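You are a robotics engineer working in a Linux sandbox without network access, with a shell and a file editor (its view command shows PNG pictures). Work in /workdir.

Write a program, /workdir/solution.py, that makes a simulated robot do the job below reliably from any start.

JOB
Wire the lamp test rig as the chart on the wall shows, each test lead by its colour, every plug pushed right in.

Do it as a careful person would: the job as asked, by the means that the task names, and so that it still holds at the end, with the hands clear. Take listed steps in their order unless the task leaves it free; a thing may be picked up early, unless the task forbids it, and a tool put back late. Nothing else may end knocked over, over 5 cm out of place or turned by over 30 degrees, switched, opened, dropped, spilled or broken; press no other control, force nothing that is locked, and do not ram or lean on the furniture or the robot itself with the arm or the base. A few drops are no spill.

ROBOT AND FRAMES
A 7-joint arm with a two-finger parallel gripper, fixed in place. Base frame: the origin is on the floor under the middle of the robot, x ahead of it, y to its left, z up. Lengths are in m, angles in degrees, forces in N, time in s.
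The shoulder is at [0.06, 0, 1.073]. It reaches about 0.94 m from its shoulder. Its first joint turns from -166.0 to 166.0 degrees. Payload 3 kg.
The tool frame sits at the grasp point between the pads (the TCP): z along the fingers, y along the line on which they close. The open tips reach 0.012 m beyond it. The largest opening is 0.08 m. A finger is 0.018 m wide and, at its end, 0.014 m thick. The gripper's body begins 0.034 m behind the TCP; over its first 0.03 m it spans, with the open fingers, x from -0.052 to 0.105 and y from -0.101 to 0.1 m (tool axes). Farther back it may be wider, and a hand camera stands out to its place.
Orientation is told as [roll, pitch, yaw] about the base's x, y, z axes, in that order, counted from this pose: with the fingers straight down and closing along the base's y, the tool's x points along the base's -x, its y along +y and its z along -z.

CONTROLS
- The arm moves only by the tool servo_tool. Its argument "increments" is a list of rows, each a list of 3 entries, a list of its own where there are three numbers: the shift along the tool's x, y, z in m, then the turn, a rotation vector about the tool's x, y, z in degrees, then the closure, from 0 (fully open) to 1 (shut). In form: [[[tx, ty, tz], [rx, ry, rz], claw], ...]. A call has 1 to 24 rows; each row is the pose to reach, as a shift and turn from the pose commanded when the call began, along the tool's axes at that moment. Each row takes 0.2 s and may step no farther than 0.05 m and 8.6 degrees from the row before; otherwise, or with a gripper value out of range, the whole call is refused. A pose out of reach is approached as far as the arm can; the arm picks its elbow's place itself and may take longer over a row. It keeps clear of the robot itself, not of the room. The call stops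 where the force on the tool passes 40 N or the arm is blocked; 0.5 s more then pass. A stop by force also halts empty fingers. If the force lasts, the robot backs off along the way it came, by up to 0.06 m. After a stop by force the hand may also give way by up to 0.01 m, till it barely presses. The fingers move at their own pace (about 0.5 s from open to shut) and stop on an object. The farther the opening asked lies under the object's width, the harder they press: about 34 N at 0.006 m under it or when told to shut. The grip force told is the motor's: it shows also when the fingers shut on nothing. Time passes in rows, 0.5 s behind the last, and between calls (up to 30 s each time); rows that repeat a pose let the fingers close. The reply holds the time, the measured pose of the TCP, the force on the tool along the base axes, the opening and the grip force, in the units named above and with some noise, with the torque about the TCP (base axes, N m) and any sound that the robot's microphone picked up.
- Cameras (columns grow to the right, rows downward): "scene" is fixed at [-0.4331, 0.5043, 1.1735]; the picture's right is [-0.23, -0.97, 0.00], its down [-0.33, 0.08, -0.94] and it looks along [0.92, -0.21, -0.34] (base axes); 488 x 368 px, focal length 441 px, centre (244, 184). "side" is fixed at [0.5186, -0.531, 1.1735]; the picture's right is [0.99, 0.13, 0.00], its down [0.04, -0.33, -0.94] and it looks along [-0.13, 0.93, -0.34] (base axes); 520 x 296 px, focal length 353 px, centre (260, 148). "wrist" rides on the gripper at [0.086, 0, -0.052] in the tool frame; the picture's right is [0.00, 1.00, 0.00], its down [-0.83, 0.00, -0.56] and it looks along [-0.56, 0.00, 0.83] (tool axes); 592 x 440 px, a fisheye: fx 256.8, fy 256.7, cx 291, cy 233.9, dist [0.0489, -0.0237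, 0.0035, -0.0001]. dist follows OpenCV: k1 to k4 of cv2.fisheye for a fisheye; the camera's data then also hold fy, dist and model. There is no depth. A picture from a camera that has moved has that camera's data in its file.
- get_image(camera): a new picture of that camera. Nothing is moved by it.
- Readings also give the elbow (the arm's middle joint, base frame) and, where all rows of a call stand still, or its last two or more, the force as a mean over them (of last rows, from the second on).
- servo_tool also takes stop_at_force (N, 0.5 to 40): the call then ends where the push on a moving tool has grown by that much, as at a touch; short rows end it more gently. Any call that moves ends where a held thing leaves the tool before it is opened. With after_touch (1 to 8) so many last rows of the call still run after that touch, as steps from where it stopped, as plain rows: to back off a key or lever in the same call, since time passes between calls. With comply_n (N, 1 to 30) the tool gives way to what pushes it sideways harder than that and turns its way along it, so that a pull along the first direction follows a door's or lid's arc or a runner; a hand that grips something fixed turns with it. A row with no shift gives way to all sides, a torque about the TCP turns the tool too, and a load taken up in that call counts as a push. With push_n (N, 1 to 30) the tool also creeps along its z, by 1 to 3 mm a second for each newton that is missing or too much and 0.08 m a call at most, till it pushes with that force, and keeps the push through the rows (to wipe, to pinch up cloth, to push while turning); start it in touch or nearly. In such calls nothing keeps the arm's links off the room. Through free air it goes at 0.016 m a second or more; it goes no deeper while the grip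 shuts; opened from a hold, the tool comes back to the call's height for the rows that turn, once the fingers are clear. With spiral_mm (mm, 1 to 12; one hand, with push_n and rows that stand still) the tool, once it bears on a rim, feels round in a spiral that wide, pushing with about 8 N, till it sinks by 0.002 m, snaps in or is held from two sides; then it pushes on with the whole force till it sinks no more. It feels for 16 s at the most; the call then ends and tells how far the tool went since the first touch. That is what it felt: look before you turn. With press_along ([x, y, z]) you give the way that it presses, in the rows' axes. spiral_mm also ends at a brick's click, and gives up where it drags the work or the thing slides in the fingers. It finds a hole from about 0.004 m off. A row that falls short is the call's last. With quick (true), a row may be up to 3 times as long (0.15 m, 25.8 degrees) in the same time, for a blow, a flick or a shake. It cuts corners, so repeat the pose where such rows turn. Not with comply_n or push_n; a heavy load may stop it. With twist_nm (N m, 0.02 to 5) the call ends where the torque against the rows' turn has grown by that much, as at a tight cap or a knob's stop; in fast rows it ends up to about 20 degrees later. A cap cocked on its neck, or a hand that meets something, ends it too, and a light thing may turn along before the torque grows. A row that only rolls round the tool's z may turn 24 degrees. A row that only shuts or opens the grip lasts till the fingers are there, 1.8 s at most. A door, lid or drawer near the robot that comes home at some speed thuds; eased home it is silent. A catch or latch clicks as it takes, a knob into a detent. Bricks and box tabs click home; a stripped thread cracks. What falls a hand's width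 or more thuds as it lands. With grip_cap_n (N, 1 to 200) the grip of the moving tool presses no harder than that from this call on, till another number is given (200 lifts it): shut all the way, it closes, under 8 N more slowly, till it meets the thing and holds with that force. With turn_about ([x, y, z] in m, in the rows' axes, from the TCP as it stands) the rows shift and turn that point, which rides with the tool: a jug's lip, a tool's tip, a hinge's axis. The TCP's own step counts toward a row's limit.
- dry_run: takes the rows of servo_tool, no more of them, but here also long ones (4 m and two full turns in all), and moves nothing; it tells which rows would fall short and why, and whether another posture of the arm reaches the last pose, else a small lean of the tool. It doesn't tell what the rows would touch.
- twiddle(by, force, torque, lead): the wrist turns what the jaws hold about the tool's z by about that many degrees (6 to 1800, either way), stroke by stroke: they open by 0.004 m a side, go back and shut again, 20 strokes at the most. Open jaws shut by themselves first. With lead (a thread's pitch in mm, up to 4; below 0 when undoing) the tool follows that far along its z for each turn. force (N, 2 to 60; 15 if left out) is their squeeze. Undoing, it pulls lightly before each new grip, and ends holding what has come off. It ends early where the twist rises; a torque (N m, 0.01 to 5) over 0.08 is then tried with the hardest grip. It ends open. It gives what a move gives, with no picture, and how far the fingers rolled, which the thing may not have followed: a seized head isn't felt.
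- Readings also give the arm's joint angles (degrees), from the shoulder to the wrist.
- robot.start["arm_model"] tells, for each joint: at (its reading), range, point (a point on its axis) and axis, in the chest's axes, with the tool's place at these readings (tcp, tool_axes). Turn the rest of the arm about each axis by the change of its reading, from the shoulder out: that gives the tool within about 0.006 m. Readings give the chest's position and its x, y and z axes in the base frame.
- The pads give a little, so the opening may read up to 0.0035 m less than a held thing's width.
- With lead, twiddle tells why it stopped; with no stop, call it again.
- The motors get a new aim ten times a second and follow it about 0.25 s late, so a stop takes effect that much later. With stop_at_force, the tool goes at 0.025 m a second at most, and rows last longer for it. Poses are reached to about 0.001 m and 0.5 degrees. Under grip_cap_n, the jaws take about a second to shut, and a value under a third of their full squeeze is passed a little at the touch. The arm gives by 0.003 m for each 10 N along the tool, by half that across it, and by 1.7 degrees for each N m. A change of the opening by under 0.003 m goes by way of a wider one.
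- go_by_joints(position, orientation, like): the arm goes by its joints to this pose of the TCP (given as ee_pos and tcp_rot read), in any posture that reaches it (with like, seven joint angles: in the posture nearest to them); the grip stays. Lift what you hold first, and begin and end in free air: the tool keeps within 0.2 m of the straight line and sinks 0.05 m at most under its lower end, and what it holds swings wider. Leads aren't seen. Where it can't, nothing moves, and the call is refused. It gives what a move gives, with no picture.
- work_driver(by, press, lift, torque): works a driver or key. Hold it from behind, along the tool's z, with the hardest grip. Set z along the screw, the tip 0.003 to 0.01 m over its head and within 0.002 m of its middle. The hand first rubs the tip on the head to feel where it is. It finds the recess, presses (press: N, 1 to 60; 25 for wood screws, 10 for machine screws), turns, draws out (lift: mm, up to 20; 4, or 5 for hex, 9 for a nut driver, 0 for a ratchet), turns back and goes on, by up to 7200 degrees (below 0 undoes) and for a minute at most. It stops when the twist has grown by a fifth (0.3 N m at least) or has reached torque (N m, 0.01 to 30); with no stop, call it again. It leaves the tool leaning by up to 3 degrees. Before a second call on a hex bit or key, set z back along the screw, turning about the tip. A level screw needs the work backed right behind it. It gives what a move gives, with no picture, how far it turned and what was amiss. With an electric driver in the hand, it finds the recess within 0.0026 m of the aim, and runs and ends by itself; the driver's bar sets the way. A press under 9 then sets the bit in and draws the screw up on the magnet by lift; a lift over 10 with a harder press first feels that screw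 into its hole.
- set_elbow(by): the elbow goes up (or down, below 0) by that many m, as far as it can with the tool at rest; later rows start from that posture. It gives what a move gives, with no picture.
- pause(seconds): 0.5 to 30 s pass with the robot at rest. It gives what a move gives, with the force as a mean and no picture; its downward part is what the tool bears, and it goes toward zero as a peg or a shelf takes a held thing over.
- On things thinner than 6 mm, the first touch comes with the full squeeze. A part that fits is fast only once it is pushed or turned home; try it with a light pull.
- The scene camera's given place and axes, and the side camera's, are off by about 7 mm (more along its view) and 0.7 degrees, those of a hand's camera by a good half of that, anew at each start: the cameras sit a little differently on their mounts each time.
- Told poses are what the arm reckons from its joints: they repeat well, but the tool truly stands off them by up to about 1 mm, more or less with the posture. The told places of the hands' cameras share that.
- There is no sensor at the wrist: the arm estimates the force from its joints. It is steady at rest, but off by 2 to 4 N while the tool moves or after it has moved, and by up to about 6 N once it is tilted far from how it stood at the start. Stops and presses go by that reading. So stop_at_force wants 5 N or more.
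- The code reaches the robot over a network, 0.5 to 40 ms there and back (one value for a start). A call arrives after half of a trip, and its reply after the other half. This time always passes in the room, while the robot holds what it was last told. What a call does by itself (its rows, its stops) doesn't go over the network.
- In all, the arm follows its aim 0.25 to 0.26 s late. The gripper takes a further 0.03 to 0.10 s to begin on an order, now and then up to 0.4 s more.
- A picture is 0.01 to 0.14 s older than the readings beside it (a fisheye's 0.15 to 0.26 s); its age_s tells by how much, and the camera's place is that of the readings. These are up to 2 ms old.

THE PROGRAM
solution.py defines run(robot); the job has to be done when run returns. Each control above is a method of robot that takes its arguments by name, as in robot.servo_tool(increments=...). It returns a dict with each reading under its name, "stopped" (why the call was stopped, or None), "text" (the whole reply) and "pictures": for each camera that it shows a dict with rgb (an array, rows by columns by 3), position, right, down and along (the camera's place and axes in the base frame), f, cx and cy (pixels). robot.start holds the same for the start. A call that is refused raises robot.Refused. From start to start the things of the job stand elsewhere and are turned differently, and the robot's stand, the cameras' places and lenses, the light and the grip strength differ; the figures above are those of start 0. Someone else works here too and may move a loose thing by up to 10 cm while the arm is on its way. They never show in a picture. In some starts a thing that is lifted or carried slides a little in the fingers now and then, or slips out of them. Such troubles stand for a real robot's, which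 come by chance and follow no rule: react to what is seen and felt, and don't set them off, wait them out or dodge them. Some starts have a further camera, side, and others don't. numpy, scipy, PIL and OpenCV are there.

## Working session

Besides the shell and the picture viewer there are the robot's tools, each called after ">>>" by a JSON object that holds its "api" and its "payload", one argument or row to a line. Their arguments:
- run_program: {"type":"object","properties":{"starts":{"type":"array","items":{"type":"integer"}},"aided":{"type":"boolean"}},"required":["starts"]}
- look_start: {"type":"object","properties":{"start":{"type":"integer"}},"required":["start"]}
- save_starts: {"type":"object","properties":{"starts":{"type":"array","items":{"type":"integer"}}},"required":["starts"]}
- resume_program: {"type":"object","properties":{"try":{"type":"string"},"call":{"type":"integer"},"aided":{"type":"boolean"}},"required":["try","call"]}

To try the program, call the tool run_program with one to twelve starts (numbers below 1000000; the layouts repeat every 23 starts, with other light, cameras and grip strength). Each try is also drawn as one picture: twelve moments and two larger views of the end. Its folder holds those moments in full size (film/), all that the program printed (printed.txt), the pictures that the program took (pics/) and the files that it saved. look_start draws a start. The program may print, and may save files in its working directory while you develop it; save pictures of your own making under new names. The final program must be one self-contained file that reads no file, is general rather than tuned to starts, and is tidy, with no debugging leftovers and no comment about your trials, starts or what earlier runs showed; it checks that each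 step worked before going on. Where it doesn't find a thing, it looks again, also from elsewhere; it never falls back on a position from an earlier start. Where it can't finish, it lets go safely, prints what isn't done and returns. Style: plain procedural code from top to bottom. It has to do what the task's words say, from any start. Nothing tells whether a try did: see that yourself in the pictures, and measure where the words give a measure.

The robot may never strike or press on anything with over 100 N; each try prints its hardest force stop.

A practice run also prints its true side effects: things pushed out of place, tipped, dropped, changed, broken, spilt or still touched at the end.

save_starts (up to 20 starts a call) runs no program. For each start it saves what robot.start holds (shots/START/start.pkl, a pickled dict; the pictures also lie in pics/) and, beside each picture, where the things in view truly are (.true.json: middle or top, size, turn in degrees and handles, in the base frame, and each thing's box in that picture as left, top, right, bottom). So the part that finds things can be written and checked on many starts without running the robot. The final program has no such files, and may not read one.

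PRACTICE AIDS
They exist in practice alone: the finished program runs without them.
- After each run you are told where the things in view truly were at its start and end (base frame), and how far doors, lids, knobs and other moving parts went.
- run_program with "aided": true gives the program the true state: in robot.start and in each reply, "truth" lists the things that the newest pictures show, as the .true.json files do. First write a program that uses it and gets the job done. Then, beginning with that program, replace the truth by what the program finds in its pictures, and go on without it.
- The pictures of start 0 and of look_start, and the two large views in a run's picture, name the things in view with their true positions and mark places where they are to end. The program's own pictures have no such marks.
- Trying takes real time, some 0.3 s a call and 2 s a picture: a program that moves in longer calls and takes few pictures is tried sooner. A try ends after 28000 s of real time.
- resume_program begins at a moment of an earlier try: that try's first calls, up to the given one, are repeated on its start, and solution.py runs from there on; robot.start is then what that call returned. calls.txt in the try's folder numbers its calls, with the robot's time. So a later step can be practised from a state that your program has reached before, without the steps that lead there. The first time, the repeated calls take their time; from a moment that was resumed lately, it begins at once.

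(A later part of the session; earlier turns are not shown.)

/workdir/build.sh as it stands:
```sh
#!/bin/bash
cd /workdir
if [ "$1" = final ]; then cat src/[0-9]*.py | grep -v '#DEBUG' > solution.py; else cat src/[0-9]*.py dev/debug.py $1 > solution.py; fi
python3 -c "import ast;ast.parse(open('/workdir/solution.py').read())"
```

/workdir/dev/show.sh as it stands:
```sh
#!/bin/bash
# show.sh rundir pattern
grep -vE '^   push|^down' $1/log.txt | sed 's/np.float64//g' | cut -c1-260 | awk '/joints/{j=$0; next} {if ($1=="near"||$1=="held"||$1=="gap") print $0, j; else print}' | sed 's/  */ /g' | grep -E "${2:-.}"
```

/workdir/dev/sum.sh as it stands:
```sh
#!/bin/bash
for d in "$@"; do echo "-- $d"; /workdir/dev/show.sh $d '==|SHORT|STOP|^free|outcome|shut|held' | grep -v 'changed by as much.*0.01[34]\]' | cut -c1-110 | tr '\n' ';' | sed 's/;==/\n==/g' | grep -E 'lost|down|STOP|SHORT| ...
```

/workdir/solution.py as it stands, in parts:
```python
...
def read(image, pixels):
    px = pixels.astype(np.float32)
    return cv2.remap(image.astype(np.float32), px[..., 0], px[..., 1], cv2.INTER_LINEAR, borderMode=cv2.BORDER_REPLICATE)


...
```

>>> {"api": "run_program", "payload": {
  "starts": [69,70,71,72,73,74,75,76,77,78,79,80]
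}}

```text
start 69: the program ran to its end; ended at 556 s after 409 calls; force stops 0; side effects: none; picture: runs/021_start69/film.png
truly, at the start (base frame, m): red test lead middle [0.136, 0.529, 0.742]; red test plug middle [0.234, 0.603, 0.746], turned -77.0 degrees; red test plug middle [0.256, 0.505, 0.746], turned -77.0 degrees; black test lead middle [0.308, 0.335, 0.743]; black test plug middle [0.314, 0.498, 0.746], turned -45.0 degrees; black test plug middle [0.433, 0.377, 0.746], turned -45.0 degrees; yellow test lead middle [0.356, 0.168, 0.742]; yellow test plug middle [0.354, 0.29, 0.747], turned -23.0 degrees; yellow test plug middle [0.446, 0.251, 0.746], turned -23.0 degrees; blue test lead middle [0.457, 0.042, 0.741]; blue test plug middle [0.541, 0.13, 0.746], turned -68.0 degrees; blue test plug middle [0.579, 0.038, 0.746], turned -68.0 degrees
truly, at the end (base frame, m): red test lead middle [0.28, 0.46, 0.763]; red test plug middle [0.295, 0.592, 0.788], turned -45.0 degrees; red test plug middle [0.41, 0.477, 0.788], turned -45.0 degrees; black test lead middle [0.38, 0.37, 0.763]; black test plug middle [0.337, 0.549, 0.788], turned -45.0 degrees; black test plug middle [0.548, 0.339, 0.788], turned -45.0 degrees; yellow test lead middle [0.461, 0.276, 0.764]; yellow test plug middle [0.484, 0.403, 0.788], turned -45.0 degrees; yellow test plug middle [0.585, 0.302, 0.788], turned -45.0 degrees; blue test lead middle [0.579, 0.154, 0.764]; blue test plug middle [0.621, 0.265, 0.788], turned -45.0 degrees; blue test plug middle [0.692, 0.194, 0.788], turned -45.0 degrees
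plugged 8 picks 8 frees 1 helds 8 gaps 18 short 0 outcomes phhhhhhp

start 70: the program ran to its end; ended at 592 s after 439 calls; force stops 0; side effects: none; picture: runs/021_start70/film.png
truly, at the start (base frame, m): red test lead middle [0.176, 0.368, 0.743]; red test plug middle [0.214, 0.483, 0.747], turned -43.0 degrees; red test plug middle [0.289, 0.419, 0.747], turned -43.0 degrees; black test lead middle [0.24, 0.421, 0.742]; black test plug middle [0.268, 0.567, 0.746], turned -46.0 degrees; black test plug middle [0.387, 0.446, 0.746], turned -46.0 degrees; yellow test lead middle [0.335, 0.283, 0.742]; yellow test plug middle [0.44, 0.345, 0.746], turned -84.0 degrees; yellow test plug middle [0.451, 0.246, 0.746], turned -84.0 degrees; blue test lead middle [0.589, 0.084, 0.742]; blue test plug middle [0.629, 0.2, 0.746], turned -43.0 degrees; blue test plug middle [0.702, 0.131, 0.746], turned -43.0 degrees
truly, at the end (base frame, m): red test lead middle [0.245, 0.495, 0.764]; red test plug middle [0.259, 0.627, 0.788], turned -45.0 degrees; red test plug middle [0.375, 0.512, 0.788], turned -45.0 degrees; black test lead middle [0.335, 0.41, 0.769]; black test plug middle [0.302, 0.585, 0.788], turned -45.0 degrees; black test plug middle [0.513, 0.374, 0.788], turned -45.0 degrees; yellow test lead middle [0.423, 0.314, 0.763]; yellow test plug middle [0.448, 0.438, 0.788], turned -45.0 degrees; yellow test plug middle [0.549, 0.337, 0.788], turned -45.0 degrees; blue test lead middle [0.544, 0.19, 0.764]; blue test plug middle [0.586, 0.301, 0.788], turned -45.0 degrees; blue test plug middle [0.657, 0.23, 0.788], turned -45.0 degrees
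plugged 8 picks 8 frees 2 helds 8 gaps 18 short 12 outcomes hhhhphhp

start 71: the program ran to its end; ended at 604 s after 431 calls; force stops 0; side effects: none; picture: runs/021_start71/film.png
truly, at the start (base frame, m): red test lead middle [0.261, 0.446, 0.742]; red test plug middle [0.32, 0.553, 0.746], turned -53.0 degrees; red test plug middle [0.38, 0.473, 0.746], turned -53.0 degrees; black test lead middle [0.405, 0.232, 0.742]; black test plug middle [0.414, 0.38, 0.746], turned -38.0 degrees; black test plug middle [0.547, 0.275, 0.746], turned -38.0 degrees; yellow test lead middle [0.573, 0.08, 0.742]; yellow test plug middle [0.554, 0.201, 0.746], turned -15.0 degrees; yellow test plug middle [0.651, 0.175, 0.746], turned -15.0 degrees; blue test lead middle [0.595, -0.058, 0.735]; blue test plug middle [0.604, 0.064, 0.747], turned -28.0 degrees; blue test plug middle [0.69, 0.016, 0.746], turned -29.0 degrees
truly, at the end (base frame, m): red test lead middle [0.385, 0.425, 0.764]; red test plug middle [0.401, 0.557, 0.788], turned -45.0 degrees; red test plug middle [0.516, 0.441, 0.788], turned -45.0 degrees; black test lead middle [0.481, 0.34, 0.759]; black test plug middle [0.443, 0.514, 0.788], turned -45.0 degrees; black test plug middle [0.654, 0.303, 0.788], turned -45.0 degrees; yellow test lead middle [0.565, 0.243, 0.763]; yellow test plug middle [0.59, 0.368, 0.788], turned -45.0 degrees; yellow test plug middle [0.691, 0.266, 0.788], turned -44.0 degrees; blue test lead middle [0.688, 0.116, 0.764]; blue test plug middle [0.728, 0.23, 0.788], turned -45.0 degrees; blue test plug middle [0.798, 0.159, 0.788], turned -45.0 degrees
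plugged 8 picks 8 frees 2 helds 8 gaps 18 short 0 outcomes hphhhhph

start 72: the program ran to its end; ended at 525 s after 390 calls; force stops 0; side effects: none; picture: runs/021_start72/film.png
truly, at the start (base frame, m): red test lead middle [0.225, 0.374, 0.743]; red test plug middle [0.317, 0.451, 0.747], turned -71.0 degrees; red test plug middle [0.345, 0.369, 0.747], turned -71.0 degrees; black test lead middle [0.298, 0.385, 0.742]; black test plug middle [0.371, 0.512, 0.746], turned -67.0 degrees; black test plug middle [0.447, 0.359, 0.746], turned -65.0 degrees; yellow test lead middle [0.517, 0.155, 0.742]; yellow test plug middle [0.53, 0.276, 0.746], turned -30.0 degrees; yellow test plug middle [0.616, 0.225, 0.746], turned -30.0 degrees; blue test lead middle [0.611, -0.004, 0.742]; blue test plug middle [0.63, 0.116, 0.746], turned -33.0 degrees; blue test plug middle [0.713, 0.062, 0.746], turned -33.0 degrees
truly, at the end (base frame, m): red test lead middle [0.351, 0.46, 0.763]; red test plug middle [0.365, 0.592, 0.788], turned -45.0 degrees; red test plug middle [0.481, 0.477, 0.788], turned -45.0 degrees; black test lead middle [0.441, 0.375, 0.768]; black test plug middle [0.408, 0.549, 0.788], turned -45.0 degrees; black test plug middle [0.619, 0.339, 0.788], turned -45.0 degrees; yellow test lead middle [0.531, 0.277, 0.764]; yellow test plug middle [0.554, 0.403, 0.788], turned -45.0 degrees; yellow test plug middle [0.655, 0.302, 0.788], turned -45.0 degrees; blue test lead middle [0.65, 0.154, 0.764]; blue test plug middle [0.692, 0.265, 0.788], turned -45.0 degrees; blue test plug middle [0.763, 0.194, 0.788], turned -45.0 degrees
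plugged 8 picks 8 frees 0 helds 8 gaps 18 short 0 outcomes hhhphphh

start 73: the program ran to its end; ended at 523 s after 395 calls; force stops 0; side effects: none; picture: runs/021_start73/film.png
truly, at the start (base frame, m): red test lead middle [0.186, 0.537, 0.741]; red test plug middle [0.254, 0.638, 0.746], turned -58.0 degrees; red test plug middle [0.307, 0.555, 0.746], turned -58.0 degrees; black test lead middle [0.368, 0.457, 0.742]; black test plug middle [0.377, 0.605, 0.746], turned -38.0 degrees; black test plug middle [0.511, 0.5, 0.746], turned -38.0 degrees; yellow test lead middle [0.464, 0.27, 0.742]; yellow test plug middle [0.485, 0.391, 0.746], turned -34.0 degrees; yellow test plug middle [0.568, 0.335, 0.746], turned -34.0 degrees; blue test lead middle [0.676, 0.193, 0.742]; blue test plug middle [0.702, 0.312, 0.746], turned -37.0 degrees; blue test plug middle [0.782, 0.253, 0.746], turned -37.0 degrees
truly, at the end (base frame, m): red test lead middle [0.348, 0.604, 0.764]; red test plug middle [0.365, 0.733, 0.788], turned -45.0 degrees; red test plug middle [0.481, 0.618, 0.788], turned -44.0 degrees; black test lead middle [0.444, 0.519, 0.759]; black test plug middle [0.408, 0.691, 0.788], turned -45.0 degrees; black test plug middle [0.619, 0.48, 0.788], turned -45.0 degrees; yellow test lead middle [0.531, 0.418, 0.764]; yellow test plug middle [0.554, 0.544, 0.788], turned -46.0 degrees; yellow test plug middle [0.655, 0.443, 0.788], turned -45.0 degrees; blue test lead middle [0.651, 0.295, 0.764]; blue test plug middle [0.692, 0.407, 0.788], turned -45.0 degrees; blue test plug middle [0.763, 0.336, 0.788], turned -44.0 degrees
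plugged 8 picks 8 frees 0 helds 8 gaps 18 short 0 outcomes hhphhphh

start 74: the program ran to its end; ended at 578 s after 423 calls; force stops 0; side effects: none; picture: runs/021_start74/film.png
truly, at the start (base frame, m): red test lead middle [0.13, 0.498, 0.742]; red test plug middle [0.207, 0.593, 0.746], turned -63.0 degrees; red test plug middle [0.252, 0.504, 0.746], turned -63.0 degrees; black test lead middle [0.277, 0.305, 0.742]; black test plug middle [0.325, 0.446, 0.746], turned -53.0 degrees; black test plug middle [0.427, 0.309, 0.746], turned -54.0 degrees; yellow test lead middle [0.394, 0.207, 0.743]; yellow test plug middle [0.366, 0.332, 0.747], turned -10.0 degrees; yellow test plug middle [0.479, 0.298, 0.746], turned -18.0 degrees; blue test lead middle [0.537, 0.096, 0.742]; blue test plug middle [0.508, 0.214, 0.746], turned -10.0 degrees; blue test plug middle [0.606, 0.197, 0.746], turned -10.0 degrees
truly, at the end (base frame, m): red test lead middle [0.28, 0.46, 0.764]; red test plug middle [0.295, 0.592, 0.788], turned -45.0 degrees; red test plug middle [0.41, 0.477, 0.788], turned -45.0 degrees; black test lead middle [0.375, 0.376, 0.76]; black test plug middle [0.337, 0.549, 0.788], turned -45.0 degrees; black test plug middle [0.548, 0.339, 0.788], turned -45.0 degrees; yellow test lead middle [0.46, 0.277, 0.764]; yellow test plug middle [0.484, 0.403, 0.788], turned -45.0 degrees; yellow test plug middle [0.585, 0.302, 0.788], turned -45.0 degrees; blue test lead middle [0.582, 0.152, 0.764]; blue test plug middle [0.622, 0.265, 0.788], turned -45.0 degrees; blue test plug middle [0.692, 0.194, 0.788], turned -45.0 degrees
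plugged 8 picks 8 frees 1 helds 8 gaps 18 short 4 outcomes hhhhhphp

start 75: the program ran to its end; ended at 638 s after 468 calls; force stops 0; side effects: none; picture: runs/021_start75/film.png
truly, at the start (base frame, m): red test lead middle [0.327, 0.39, 0.742]; red test plug middle [0.419, 0.47, 0.746], turned -73.0 degrees; red test plug middle [0.448, 0.375, 0.746], turned -73.0 degrees; black test lead middle [0.471, 0.24, 0.742]; black test plug middle [0.528, 0.377, 0.746], turned -57.0 degrees; black test plug middle [0.62, 0.234, 0.746], turned -57.0 degrees; yellow test lead middle [0.376, 0.215, 0.742]; yellow test plug middle [0.469, 0.294, 0.747], turned -73.0 degrees; yellow test plug middle [0.497, 0.199, 0.747], turned -74.0 degrees; blue test lead middle [0.566, 0.033, 0.742]; blue test plug middle [0.608, 0.148, 0.746], turned -44.0 degrees; blue test plug middle [0.679, 0.079, 0.746], turned -44.0 degrees
truly, at the end (base frame, m): red test lead middle [0.384, 0.427, 0.764]; red test plug middle [0.401, 0.556, 0.788], turned -45.0 degrees; red test plug middle [0.516, 0.441, 0.788], turned -45.0 degrees; black test lead middle [0.483, 0.337, 0.764]; black test plug middle [0.443, 0.514, 0.788], turned -45.0 degrees; black test plug middle [0.654, 0.303, 0.788], turned -45.0 degrees; yellow test lead middle [0.564, 0.244, 0.764]; yellow test plug middle [0.59, 0.368, 0.788], turned -45.0 degrees; yellow test plug middle [0.691, 0.266, 0.788], turned -44.0 degrees; blue test lead middle [0.687, 0.117, 0.764]; blue test plug middle [0.728, 0.23, 0.788], turned -45.0 degrees; blue test plug middle [0.798, 0.159, 0.788], turned -45.0 degrees
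plugged 8 picks 8 frees 2 helds 10 gaps 19 short 0 outcomes phhhphph

start 76: the program ran to its end; ended at 584 s after 425 calls; force stops 0; side effects: none; picture: runs/021_start76/film.png
truly, at the start (base frame, m): red test lead middle [0.306, 0.532, 0.742]; red test plug middle [0.353, 0.645, 0.746], turned -46.0 degrees; red test plug middle [0.422, 0.572, 0.746], turned -46.0 degrees; black test lead middle [0.42, 0.41, 0.742]; black test plug middle [0.5, 0.536, 0.746], turned -68.0 degrees; black test plug middle [0.565, 0.379, 0.746], turned -68.0 degrees; yellow test lead middle [0.55, 0.251, 0.742]; yellow test plug middle [0.618, 0.353, 0.746], turned -58.0 degrees; yellow test plug middle [0.671, 0.268, 0.746], turned -58.0 degrees; blue test lead middle [0.679, 0.196, 0.742]; blue test plug middle [0.769, 0.279, 0.746], turned -71.0 degrees; blue test plug middle [0.801, 0.185, 0.746], turned -71.0 degrees
truly, at the end (base frame, m): red test lead middle [0.421, 0.531, 0.764]; red test plug middle [0.436, 0.662, 0.788], turned -45.0 degrees; red test plug middle [0.552, 0.547, 0.788], turned -45.0 degrees; black test lead middle [0.512, 0.446, 0.767]; black test plug middle [0.479, 0.62, 0.788], turned -45.0 degrees; black test plug middle [0.689, 0.409, 0.788], turned -45.0 degrees; yellow test lead middle [0.599, 0.35, 0.763]; yellow test plug middle [0.625, 0.474, 0.788], turned -45.0 degrees; yellow test plug middle [0.726, 0.373, 0.788], turned -45.0 degrees; blue test lead middle [0.72, 0.225, 0.764]; blue test plug middle [0.763, 0.336, 0.788], turned -45.0 degrees; blue test plug middle [0.834, 0.265, 0.788], turned -44.0 degrees
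plugged 8 picks 8 frees 2 helds 8 gaps 18 short 0 outcomes hhhhphph

start 77: the program ran to its end; ended at 553 s after 407 calls; force stops 0; side effects: none; picture: runs/021_start77/film.png
truly, at the start (base frame, m): red test lead middle [0.281, 0.415, 0.743]; red test plug middle [0.378, 0.49, 0.746], turned -76.0 degrees; red test plug middle [0.401, 0.393, 0.747], turned -78.0 degrees; black test lead middle [0.41, 0.315, 0.742]; black test plug middle [0.443, 0.46, 0.746], turned -48.0 degrees; black test plug middle [0.557, 0.334, 0.746], turned -48.0 degrees; yellow test lead middle [0.481, 0.152, 0.742]; yellow test plug middle [0.551, 0.253, 0.746], turned -59.0 degrees; yellow test plug middle [0.603, 0.167, 0.746], turned -58.0 degrees; blue test lead middle [0.58, 0.125, 0.743]; blue test plug middle [0.676, 0.201, 0.746], turned -76.0 degrees; blue test plug middle [0.701, 0.104, 0.746], turned -76.0 degrees
truly, at the end (base frame, m): red test lead middle [0.349, 0.462, 0.764]; red test plug middle [0.365, 0.592, 0.788], turned -45.0 degrees; red test plug middle [0.481, 0.477, 0.788], turned -45.0 degrees; black test lead middle [0.444, 0.377, 0.759]; black test plug middle [0.408, 0.549, 0.788], turned -45.0 degrees; black test plug middle [0.619, 0.339, 0.788], turned -45.0 degrees; yellow test lead middle [0.529, 0.279, 0.764]; yellow test plug middle [0.554, 0.403, 0.788], turned -45.0 degrees; yellow test plug middle [0.656, 0.302, 0.788], turned -45.0 degrees; blue test lead middle [0.651, 0.154, 0.764]; blue test plug middle [0.692, 0.265, 0.788], turned -45.0 degrees; blue test plug middle [0.763, 0.194, 0.788], turned -44.0 degrees
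plugged 8 picks 8 frees 1 helds 8 gaps 18 short 0 outcomes hpphhhhh

start 78: the program ran to its end; ended at 557 s after 416 calls; force stops 0; side effects: none; picture: runs/021_start78/film.png
truly, at the start (base frame, m): red test lead middle [0.238, 0.425, 0.742]; red test plug middle [0.281, 0.539, 0.746], turned -44.0 degrees; red test plug middle [0.352, 0.47, 0.746], turned -44.0 degrees; black test lead middle [0.341, 0.421, 0.743]; black test plug middle [0.36, 0.569, 0.746], turned -42.0 degrees; black test plug middle [0.486, 0.455, 0.746], turned -42.0 degrees; yellow test lead middle [0.404, 0.242, 0.741]; yellow test plug middle [0.467, 0.347, 0.746], turned -55.0 degrees; yellow test plug middle [0.524, 0.266, 0.746], turned -55.0 degrees; blue test lead middle [0.579, 0.209, 0.742]; blue test plug middle [0.684, 0.273, 0.746], turned -83.0 degrees; blue test plug middle [0.696, 0.173, 0.746], turned -83.0 degrees
truly, at the end (base frame, m): red test lead middle [0.381, 0.5, 0.764]; red test plug middle [0.401, 0.627, 0.788], turned -45.0 degrees; red test plug middle [0.516, 0.512, 0.788], turned -45.0 degrees; black test lead middle [0.481, 0.411, 0.759]; black test plug middle [0.443, 0.585, 0.788], turned -45.0 degrees; black test plug middle [0.654, 0.374, 0.788], turned -45.0 degrees; yellow test lead middle [0.567, 0.311, 0.763]; yellow test plug middle [0.59, 0.438, 0.788], turned -45.0 degrees; yellow test plug middle [0.691, 0.337, 0.788], turned -45.0 degrees; blue test lead middle [0.685, 0.19, 0.764]; blue test plug middle [0.728, 0.3, 0.788], turned -45.0 degrees; blue test plug middle [0.798, 0.23, 0.788], turned -44.0 degrees
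plugged 8 picks 8 frees 1 helds 8 gaps 18 short 0 outcomes hhhhphph

start 79: the program ran to its end; ended at 611 s after 456 calls; force stops 0; side effects: none; picture: runs/021_start79/film.png
truly, at the start (base frame, m): red test lead middle [0.273, 0.387, 0.745]; red test plug middle [0.328, 0.494, 0.747], turned -49.0 degrees; red test plug middle [0.377, 0.436, 0.746], turned -39.0 degrees; black test lead middle [0.324, 0.395, 0.742]; black test plug middle [0.364, 0.537, 0.746], turned -51.0 degrees; black test plug middle [0.474, 0.407, 0.746], turned -51.0 degrees; yellow test lead middle [0.516, 0.278, 0.742]; yellow test plug middle [0.579, 0.383, 0.746], turned -55.0 degrees; yellow test plug middle [0.637, 0.301, 0.746], turned -55.0 degrees; blue test lead middle [0.614, 0.16, 0.742]; blue test plug middle [0.658, 0.274, 0.746], turned -45.0 degrees; blue test plug middle [0.728, 0.203, 0.746], turned -45.0 degrees
truly, at the end (base frame, m): red test lead middle [0.349, 0.532, 0.763]; red test plug middle [0.365, 0.663, 0.788], turned -46.0 degrees; red test plug middle [0.481, 0.547, 0.788], turned -45.0 degrees; black test lead middle [0.441, 0.446, 0.767]; black test plug middle [0.408, 0.62, 0.788], turned -45.0 degrees; black test plug middle [0.619, 0.409, 0.788], turned -45.0 degrees; yellow test lead middle [0.528, 0.352, 0.762]; yellow test plug middle [0.554, 0.473, 0.788], turned -44.0 degrees; yellow test plug middle [0.655, 0.373, 0.788], turned -45.0 degrees; blue test lead middle [0.652, 0.223, 0.764]; blue test plug middle [0.692, 0.336, 0.788], turned -45.0 degrees; blue test plug middle [0.763, 0.265, 0.788], turned -45.0 degrees
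plugged 8 picks 8 frees 3 helds 8 gaps 18 short 0 outcomes hhphhhhp

start 80: the program ran to its end; ended at 561 s after 409 calls; force stops 0; side effects: none; picture: runs/021_start80/film.png
truly, at the start (base frame, m): red test lead middle [0.218, 0.503, 0.742]; red test plug middle [0.306, 0.588, 0.746], turned -70.0 degrees; red test plug middle [0.34, 0.494, 0.746], turned -70.0 degrees; black test lead middle [0.386, 0.331, 0.742]; black test plug middle [0.428, 0.474, 0.746], turned -51.0 degrees; black test plug middle [0.535, 0.341, 0.746], turned -51.0 degrees; yellow test lead middle [0.53, 0.218, 0.742]; yellow test plug middle [0.596, 0.321, 0.746], turned -57.0 degrees; yellow test plug middle [0.651, 0.237, 0.746], turned -57.0 degrees; blue test lead middle [0.692, 0.095, 0.742]; blue test plug middle [0.737, 0.209, 0.746], turned -45.0 degrees; blue test plug middle [0.807, 0.138, 0.746], turned -45.0 degrees
truly, at the end (base frame, m): red test lead middle [0.384, 0.497, 0.765]; red test plug middle [0.401, 0.627, 0.788], turned -45.0 degrees; red test plug middle [0.516, 0.512, 0.788], turned -45.0 degrees; black test lead middle [0.478, 0.41, 0.766]; black test plug middle [0.443, 0.585, 0.788], turned -45.0 degrees; black test plug middle [0.654, 0.374, 0.788], turned -45.0 degrees; yellow test lead middle [0.565, 0.314, 0.763]; yellow test plug middle [0.59, 0.438, 0.788], turned -45.0 degrees; yellow test plug middle [0.691, 0.337, 0.788], turned -45.0 degrees; blue test lead middle [0.686, 0.189, 0.764]; blue test plug middle [0.728, 0.3, 0.788], turned -45.0 degrees; blue test plug middle [0.798, 0.23, 0.788], turned -44.0 degrees
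plugged 8 picks 8 frees 1 helds 8 gaps 18 short 0 outcomes phhhhphh
```

```bash
cd /workdir; dev/sum.sh runs/021_start* | cut -c1-260; grep -h '^bench' runs/021*/log.txt | tr '\n' ';'; echo; grep -h '^calib' runs/021*/log.txt | awk '{print $NF}' | tr '\n' ' '; echo; dev/show.sh runs/021_start75 '==|held|gap|outcome|again' | cut -c1-120 | head -50
```

```text
-- runs/021_start69
 STOP  grew [ 0.311 -0.194 0.012]
== free red 0.61 None 442.7;free [ 0.008 -0.107 0.014] [ 0.053 -0.186 0.014] 0.072 0.0 0.64;shut 0.0029 21.4 -0.0
-- runs/021_start70
 STOP  grew [ 0.31 -0.2 0.012]
== next yellow LAMP + 0.0 332.8;shut 0.0111 35.0 0.0001;held yellow [ 1.3 -0.7 -0.7 0.7 -0. ] 0.6 tilt 23.9;outcome home; SHORT [(0.069), (19.902)] [0.5262, 0.3142, 0.8537] [-0.2, -19.9, 44.9] [55.9, 37.8, -36.0, 106.6, -125.2, -32; SHORT [(0.069), (19.901)] [
== free black 0.04 None 398.2;free [ 0.219 -0.086 0.014] [ 0.263 -0.192 0.014] 0.032 0.0 0.47;shut 0.0017 34.5 -0.0001
== free black 0.04 2.5 427.8;free [ 0.262 -0.188 0.014] [ 0.257 -0.24 0.014] 0.032 0.0 0.25;shut 0.0017 34.1 -0.0001
-- runs/021_start71
== free blue 0.04 2.5 399.1;free [ 0.398 -0.207 0.015] [ 0.431 -0.228 0.015] 0.032 0.0 0.5;shut 0.0019 32.2 -0.0003
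== free red 0.53 None 427.6;free [-0. -0.117 0.015] [ 0.041 -0.192 0.015] 0.062 0.0 0.48;shut 0.0027 32.7 -0.0007
-- runs/021_start72
 STOP  grew [ 0.31 -0.221 0.012]
-- runs/021_start73
 STOP  grew [ 0.311 -0.117 0.012]
-- runs/021_start74
 SHORT [(0.065), (29.907)] [0.3733, 0.2617, 1.0201] [0.1, -29.9, 45.1] [-25.1, -19.8, 47.2, 142.2, -128.6, -32; SHORT [(0.064), (29.601)] [0.3739, 0.2622, 1.0186] [-0.2, -29.6, 45.6] [-25.8, -19.5, 48.2, 141.8, -129.3, -3; SHORT [(0.01), (1.201)] [0.4187, 0.27
== free red 0.77 None 448.2;free [-0.019 -0.104 0.016] [-0.001 -0.18 0.016] 0.042 0.0 0.45;shut 0.0022 37.3 -0.0002
-- runs/021_start75
 STOP  grew [ 0.31 -0.15 0.012]
== free black 0.44 None 403.2;free [ 0.208 -0.084 0.015] [ 0.125 -0.204 0.015] 0.032 0.0 0.67;shut 0.0017 43.8 -0.0007
== free black 0.04 2.66 439.6;free [ 0.125 -0.194 0.014] [ 0.143 -0.24 0.014] 0.032 0.0 0.23;shut 0.0017 44.1 -0.0005
== next black SUPPLY - 0.0 467.5;shut 0.0113 44.6 0.0006;held black [0.5 1.8 0.1 0.9 0. ] 0.72 tilt 23.1;held black [0.3 0. 0. 0.8 0.2] 0.73 tilt 23.1;held black [ 0.3 -0.1 -0.2 1.2 0.2] 0.72 tilt 23.2;outcome partly
-- runs/021_start76
 STOP  grew [ 0.31 -0.077 0.012]
== free yellow 0.04 2.5 332.1;free [ 0.419 -0.15 0.014] [ 0.407 -0.21 0.014] 0.032 0.0 0.36;shut 0.0019 35.0 -0.0002
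== free black 0.29 6.51 480.5;free [ 0.275 -0.153 0.014] [ 0.263 -0.246 0.014] 0.032 0.0 0.36;shut 0.0019 34.5 -0.0
-- runs/021_start77
 STOP  grew [ 0.278 -0.09 0.012]
== free yellow 0.04 5.54 451.2;free [ 0.442 -0.167 0.014] [ 0.401 -0.222 0.014] 0.032 0.0 0.5;shut 0.002 32.1 0.0001
-- runs/021_start78
== free red 0.04 2.5 458.9;free [ 0.111 -0.179 0.015] [ 0.113 -0.216 0.015] 0.032 0.0 0.16;shut 0.0014 40.2 -0.0003
-- runs/021_start79
 STOP  grew [ 0.304 -0.091 0.012]
== free red 0.04 6.29 378.7;free [ 0.086 -0.158 0.014] [ 0.167 -0.192 0.014] 0.032 0.0 0.86;shut 0.0018 40.1 0.0004
== free black 3.83 6.62 407.4;free [ 0.277 -0.13 0.014] [ 0.269 -0.246 0.014] 0.032 0.0 2.4;shut 0.0035 39.8 0.0026; STOP  grew [ 0.274 -0.137 0.028]
== free black 1.7 5.12 432.3;free [ 0.267 -0.148 0.014] [ 0.119 -0.156 0.014] 0.052 0.0 2.17;shut 0.0014 40.1 0.0002
-- runs/021_start80
 STOP  grew [ 0.277 -0.076 0.012]
== free black 0.12 6.04 405.2;free [ 0.271 -0.159 0.014] [ 0.251 -0.246 0.014] 0.042 0.0 0.36;shut 0.0022 32.2 -0.0001
bench 0.74 0.7402;bench 0.7404 0.7405;bench 0.7398 0.7405;bench 0.7412 0.7411;bench 0.7402 0.7401;bench 0.7402 0.7415;bench 0.7404 0.7401;bench 0.74 0.74;bench 0.7401 0.74;bench 0.7397 0.7404;bench 0.7411 0.7407;bench 0.7401 0.7403;
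0.16 0.28 0.19 0.2 0.13 0.32 0.21 0.15 0.19 0.14 0.16 0.12 
== next red SUPPLY + 0.0 63.9
held red [ 0.8 1.2 -1.1 1.1 0.1] 0.66 tilt 24.0 joints [ 63 28 -10 130 -37 -1 48]
outcome partly
gap 0 red 5.2 0.57 1.0 joints [ 41 29 20 104 -13 49 21]
again home
gap 0 red 0.0 0.55 0.99 joints [ 39 30 22 103 -14 50 22]
== next red METER A 0.0 130.1
held red [ 0.9 0. -0.5 0.8 0.2] 0.66 tilt 23.5 joints [ 26 29 7 130 -55 -3 41]
outcome home
gap 2 red -0.5 0.56 1.0 joints [ 10 30 37 108 -23 50 14]
== next yellow METER COM 0.0 179.1
held yellow [ 0.6 2.7 -2.6 1.2 0. ] 0.69 tilt 25.5 joints [ 0 34 27 126 -72 5 46]
outcome home
gap 4 yellow 0.3 0.59 1.0 joints [-10 39 51 104 -36 55 12]
== next black LAMP - 0.16 234.4
held black [ 0.2 0.8 2.4 1.2 -0.2] 0.64 tilt 20.7 joints [ 6 32 17 126 14 2 -39]
outcome home
gap 5 black 0.0 0.72 0.66 joints [ 28 30 0 100 1 50 -18]
== next blue LUX IN 0.0 281.5
held blue [0.3 2.5 0.1 1.1 0.2] 0.55 tilt 22.7 joints [ 1 43 7 99 26 22 -63]
outcome partly
gap 8 blue 7.0 0.52 1.0 joints [ 18 47 -8 71 7 63 -36]
again home
gap 8 blue 0.3 0.56 1.0 joints [ 18 47 -8 71 7 62 -36]
== next blue LAMP SENSOR 0.0 350.7
held blue [ 0.4 1.3 -0.6 1.2 -0.2] 0.41 tilt 23.8 joints [ 15 33 6 118 40 10 -64]
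outcome home
gap 7 blue 0.3 0.51 1.0 joints [ 33 38 -17 89 13 55 -33]
== free black 0.44 None 403.2
== free black 0.04 2.66 439.6
== next black SUPPLY - 0.0 467.5
held black [0.5 1.8 0.1 0.9 0. ] 0.72 tilt 23.1 joints [ -5 50 59 124 -97 36 76]
held black [0.3 0. 0. 0.8 0.2] 0.73 tilt 23.1 joints [ -5 50 58 124 -97 36 77]
held black [ 0.3 -0.1 -0.2 1.2 0.2] 0.72 tilt 23.2 joints [ -4 50 58 124 -97 36 77]
outcome partly
gap 1 black 5.7 0.77 0.65 joints [ -3 53 69 103 -56 65 40]
again home
gap 1 black -0.8 0.7 0.65 joints [ -2 51 67 103 -53 64 39]
== next yellow LAMP + 0.0 568.3
held yellow [ 0.7 0.5 -1.7 1.2 -0.1] 0.54 tilt 24.8 joints [-12 37 29 123 -39 5 3]
outcome home
gap 6 yellow 0.8 0.58 1.0 joints [ -9 40 38 94 -28 57 -6]
gap 0 red -0.5 0.56 1.0 joints [ 21 36 43 102 -30 54 32]
gap 1 black -0.5 0.76 0.58 joints [ 14 35 44 105 -30 53 27]
gap 2 red -0.3 0.55 1.0 joints [ 6 33 43 107 -28 51 17]
gap 4 yellow 0.0 0.61 1.0 joints [ -1 34 41 104 -27 52 7]
gap 5 black -0.5 0.74 0.73 joints [ -7 37 39 99 -28 54 -1]
gap 6 yellow 1.0 0.59 1.0 joints [ -8 40 38 94 -28 56 -6]
gap 7 blue 0.0 0.48 1.0 joints [ -9 43 36 88 -28 59 -11]
gap 8 blue 0.3 0.46 1.0 joints [ -9 52 33 70 -28 66 -20]
```

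View /workdir/runs/021_start75/film.png

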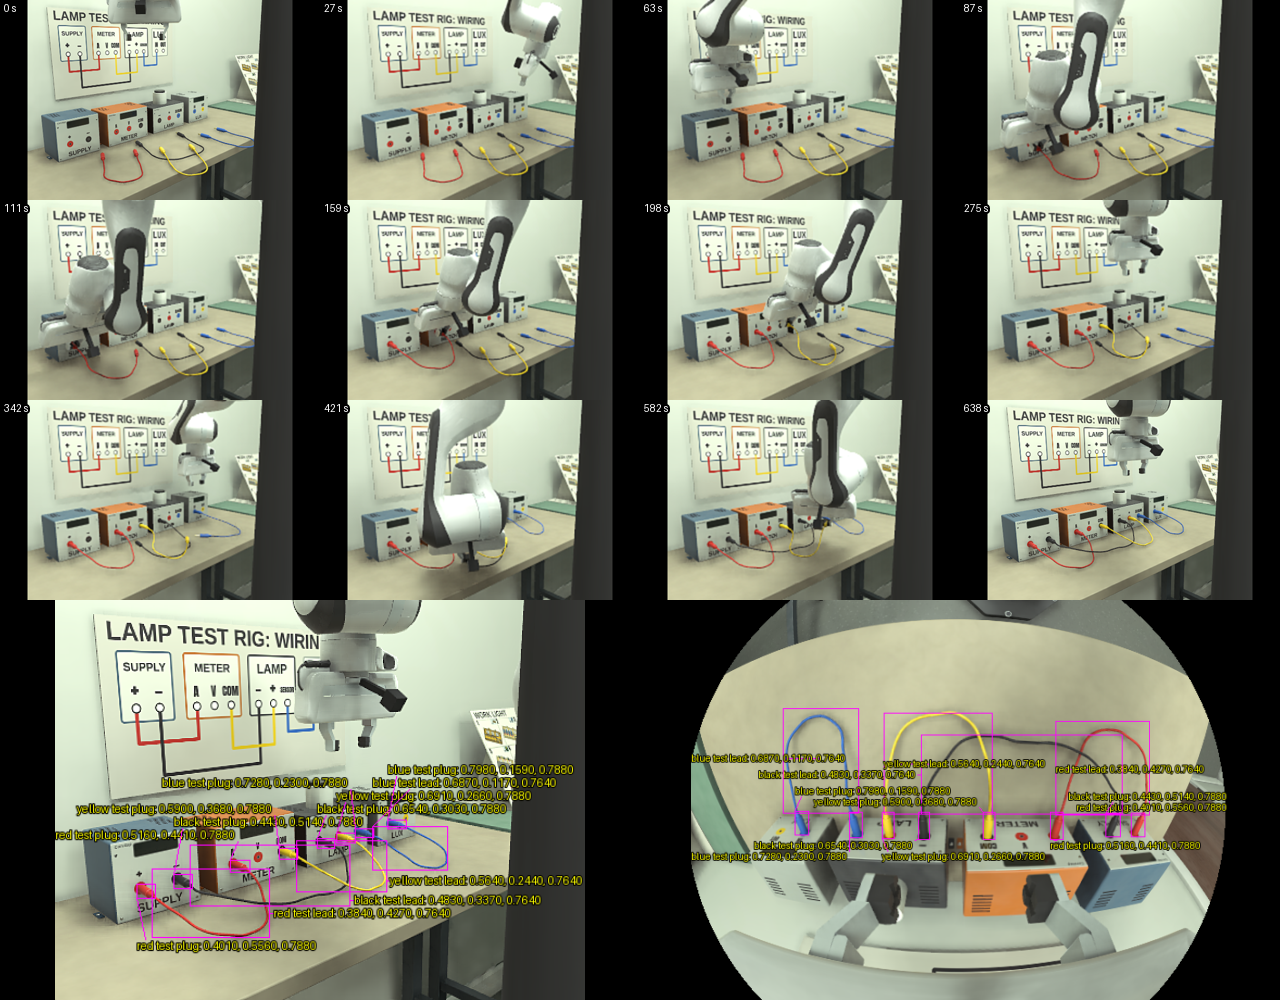

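```bash
cd /workdir && awk '/== next black SUPPLY/{f=1} f{print} /again/{if(f)exit}' runs/021_start75/log.txt | cut -c1-130 | head -60; grep -B3 -A8 -m1 SHORT runs/021_start74/log.txt | sed 's/np.float64//g' | cut -c1-170
```

```text
== next black SUPPLY - 0.0 467.5
   joints [ -32   34   62  149 -114   21   82]
near black(0.134,-0.208,5,0.60)
grasp 23.0 5 0.026 0.02 0.0
down [ 0.  -0.8  0.6] [-1.9, -0.1, 2.7]
shut 0.0113 44.6 0.0006
   joints [ -5  50  59 124 -97  36  76]
held black [0.5 1.8 0.1 0.9 0. ] 0.72 tilt 23.1
   push [21.  0.  0.  0. 16.] [-0.3 -0.1] [0. 0.]
   push [16.2 -0.2  5.   4.8 16. ] [-0.4  0.2] [1.8 1.2]
   push [14.2  6.   7.8  6.9 16. ] [-0.1  0.2] [1.1 0.8]
   push [14.  14.4 10.6  7.1 16. ] [-0.3  0.4] [3.2 1.5]
   joints [ -5  50  58 124 -97  36  77]
held black [0.3 0.  0.  0.8 0.2] 0.73 tilt 23.1
   push [20.7  0.   0.   0.  16. ] [-0.5  0.1] [0. 0.]
   push [16.1  2.   5.   4.6 16. ] [-0.9  0.1] [-0.7 -2.4]
   push [14.   4.7  7.8  6.7 16. ] [-0.7  0. ] [0.3 0.8]
   push [13.9 10.7 10.6  6.8 16. ] [-0.8 -0.1] [0.3 1.6]
   joints [ -4  50  58 124 -97  36  77]
held black [ 0.3 -0.1 -0.2  1.2  0.2] 0.72 tilt 23.2
   push [21.1  0.   0.   0.  16.5] [-0.   2.5] [0. 0.]
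   push [16.6 -0.2  5.   4.5 16.5] [-0.   2.2] [-1.1 -1.7]
   push [13.4  0.5  7.8  7.7 16.5] [-0.6  2.4] [-0.8 -0.3]
   push [ 8.6  4.5 12.8 12.5 16.5] [0.7 1.9] [ 3.5 -0.4]
   push [ 5.6  3.  15.6 15.6 16.5] [0.8 2.3] [ 2.4 -0.4]
   push [ 5.5  3.3 16.5 15.6 16.5] [0.8 2.4] [ 1.6 -1.5]
   push [ 4.3  3.3 17.4 16.8 16.5] [0.9 2. ] [ 3.4 -0.4]
outcome partly
   joints [ -3  53  69 103 -56  65  40]
gap 1 black 5.7 0.77 0.65
   push [5.6 0.  0.  0.  9. ] [ 1.7 -0.2] [0. 0.]
   push [4.  9.1 5.  1.6 9. ] [ 1.5 -0.2] [-0.7  0.1]
   push [ 0.9 10.2  7.8  4.7  9. ] [ 1.7 -0.2] [-1.1  0.7]
   push [-0.8 12.9 10.6  6.4  9. ] [ 1.5 -0.2] [1.  1.7]
   push [-0.9 20.4 13.2  6.4  9. ] [ 1.4 -0.2] [2.  2.2]
again home
   joints [ 10 -34   8 174 -72 -25  56]
   SHORT [(0.065), (29.907)] [0.3733, 0.2617, 1.0201] [0.1, -29.9, 45.1] [-25.1, -19.8, 47.2, 142.2, -128.6, -32.4, 118.9] ['out of reach, approached as far as the arm ca
   SHORT [(0.064), (29.601)] [0.3739, 0.2622, 1.0186] [-0.2, -29.6, 45.6] [-25.8, -19.5, 48.2, 141.8, -129.3, -32.4, 119.4] ['out of reach, approached as far as the arm c
   SHORT [(0.01), (1.201)] [0.4187, 0.273, 0.9896] [0.0, -26.2, 45.7] [-63.3, -15.3, 84.7, 132.9, -130.1, -32.6, 119.5] ['out of reach, approached as far as the arm can: 
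   SHORT [(0.006), (1.307)] [0.4218, 0.2737, 0.9875] [-0.1, -26.3, 45.7] [-65.7, -15.3, 87.0, 132.5, -129.6, -32.4, 119.0] ['out of reach, approached as far as the arm ca
   POSTURE [ -66  -15   87  132 -130  -32  119] [ -66  -15   87  133 -130  -32  119] [ 20 -16  22 158  35  13 -36] 15.5
   joints [ -2  -8  52 150  -6  23  40]
   joints [  7  11  53 137 -15  38   1]
   joints [-24   7  70 154  44  -8 -46]
   joints [  2  11  20 134  -8  31  13]
```

```bash
cd /workdir && ./build.sh final && wc -l solution.py && awk 'length>120{print FILENAME":"FNR": "length": "$0}' $(ls src/*.py) | grep -v '#DEBUG' | cut -c1-200; python3 -m pyflakes solution.py 2>&1 | head; python3 - <<'E'
import ast,re
s=open('/workdir/solution.py').read(); t=ast.parse(s)
names=[n.name for n in t.body if isinstance(n,ast.FunctionDef)]
for n in t.body:
    if isinstance(n,ast.Assign):
        names+=[x.id for tt in n.targets for x in ast.walk(tt) if isinstance(x,ast.Name)]
    if isinstance(n,(ast.Import,ast.ImportFrom)): names+=[a.asname or a.name for a in n.names]
for n in names:
    if len(re.findall(r'\b'+n+r'\b',s))<2: print('unused',n)
for f in ast.walk(t):
    if isinstance(f,ast.FunctionDef):
        st={x.id for x in ast.walk(f) if isinstance(x,ast.Name) and isinstance(x.ctx,ast.Store)}|{a.arg for a in f.args.args}
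        ld={x.id for x in ast.walk(f) if isinstance(x,ast.Name) and isinstance(x.ctx,ast.Load)}
        if st-ld-{'_'}: print(f.name,'unused locals',st-ld-{'_'})
print(re.findall(r'log\(|keep\(|DEBUG|truth|open\(',s))
print([l for l in s.split('\n') if '#' in l])
E
```

```text
1228 solution.py
src/20_move.py:66: 127:             job.reading = job.robot.go_by_joints(position=job.reading["ee_pos"], orientation=job.reading["tcp_rot"], like=like)
src/25_clear.py:29: 121:     boxes = np.array(INSTRUMENTS + [(ROW[k] - BODY_RADIUS, ROW[k] + BODY_RADIUS, -0.06, 0.0, SOCKET_HEIGHT + BODY_RADIUS)
src/25_clear.py:42: 129:     return min(clearance(job, start[0] + s * (end[0] - start[0]), start[1] @ Rotation.from_rotvec(s * turn).as_matrix(), opening)
src/25_clear.py:69: 137:     return height > TRAVEL_HEIGHT - 0.004 or move(job, from_rig(job, along, towards - back, TRAVEL_HEIGHT + back), step=0.015, **options)
src/33_chart.py:35: 121:             wiring["blue" if b > 1.25 * r else "red" if r > 1.4 * g else "yellow" if g > 1.22 * b else "black"].append(k)
src/40_plugs.py:43: 121:     return cv2.remap(image.astype(np.float32), px[..., 0], px[..., 1], cv2.INTER_LINEAR, borderMode=cv2.BORDER_REPLICATE)
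src/40_plugs.py:110: 126:     seen &= (px[..., 1] < view.centre[1] + 0.27 * view.focal[1]) | (np.abs(px[..., 0] - view.centre[0]) > 0.6 * view.focal[0])
src/40_plugs.py:113: 128:     seen &= (MAP_TOWARDS[:, None] < -0.004) | (np.maximum(passing, MAP_ALONG) < -0.07) | (np.minimum(passing, MAP_ALONG) > 0.68)
src/40_plugs.py:119: 132:     return SimpleNamespace(view=view, cells=cells, seen=seen, maps=maps, leads=leads, any_lead=np.max(list(leads.values()), axis=0))
src/40_plugs.py:180: 133:     spokes = np.cos(np.radians(angles))[:, None] * np.cross(sideways, axes[:, None]) + np.sin(np.radians(angles))[:, None] * sideways
src/40_plugs.py:189: 126:     between_fingers = plane_grid(origin, axes[:, 1], axes[:, 2], np.linspace(-0.003, 0.003, 5), np.linspace(-0.01, -0.004, 7))
src/40_plugs.py:209: 124:                 + 0.25 * rim_contrast(view, shade, rears, pointing, top, reach) - 0.006 * np.sum((x / spread) ** 2, axis=1))
src/40_plugs.py:227: 135:     patch = sample(view, plane_grid(job.sockets[k], job.frame[:, 0], -job.frame[:, 1], aside, back), colour_map(job, view.rgb, colour))
src/40_plugs.py:228: 128:     core, flank, beside = (patch[:, np.abs(np.abs(aside) - middle) < 0.0011].mean(axis=1) for middle in (0.002, 0.0055, 0.0095))
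src/50_survey.py:27: 127:     for back, right, up, tilt in [(0.27, 0.06, 0.2, 50), (0.22, 0.06, 0.15, 40), (0.25, 0.0, 0.27, 50), (0.3, 0.12, 0.22, 45)]:
src/60_pick.py:68: 123:         half_in = job.sockets[k] - (0.5 * PIN_LENGTH + back) * job.frame[:, 1] + (fingertip_depth(tilt) - BODY_RADIUS) * UP
src/60_pick.py:84: 141:         if seen.fit > least_fit and np.linalg.norm(seen.centre - plug.centre) < distance and abs(wrap(seen.heading - plug.heading)) <= angle:
src/70_insert.py:56: 130:         if not all(move(job, ready - back * inward, axes, step=0.005, rest=1, stop_at_force=SNAG_FORCE) for back in (0.008, 0.0)):
src/70_insert.py:72: 126:     if travel(job, position + 0.035 * UP - 0.01 * inward, axes) and move(job, position, axes, step=0.005, stop_at_force=12.0):
src/80_free.py:32: 121:     cost += 10.0 * ((towards < -0.255) | (along < -0.1) | (along > 0.7) | (np.linalg.norm(spots[:, :2], axis=1) > REACH))
src/80_free.py:65: 124:     if travel(job, grasp.position + HOVER_HEIGHT * UP, grasp.axes) and grip(job, grasp) and job.reading["opening"] > 0.0008:
src/85_order.py:9: 121:         curve = (1 - t) ** 3 * starts[0] + 3 * t * (1 - t) * ((1 - t) * handles[0] + t * handles[1]) + t ** 3 * starts[1]
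src/85_order.py:30: 134:         return 0.4 * dragging + max(0.5 * cramped, np.exp(-(np.linalg.norm(curve[:, None] - body[:, :2], axis=2).min() / 0.025) ** 2))
python3.13: No module named pyflakes
['log(', 'log(', 'log(']
['# The sockets from left to right: name, ring colour, distance along the row of instruments.', "# The instruments as boxes in the rig's frame: left, right, front, back, top.", "# The map of the bench top, in the rig's frame.", '# ---------------------------------------------------------------- geometry and cameras', '# ---------------------------------------------------------------- moving', "# The hand in the tool's frame: its body, the block on its leading side, one finger and the camera.", '# ---------------------------------------------------------------- finding the rig', '# ---------------------------------------------------------------- seeing plugs', '# ---------------------------------------------------------------- the survey', '# ---------------------------------------------------------------- picking up', '# ---------------------------------------------------------------- plugging in', "# ---------------------------------------------------------------- freeing a plug that can't be gripped", '# ---------------------------------------------------------------- the order of work', '# ---------------------------------------------------------------- the job']
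```

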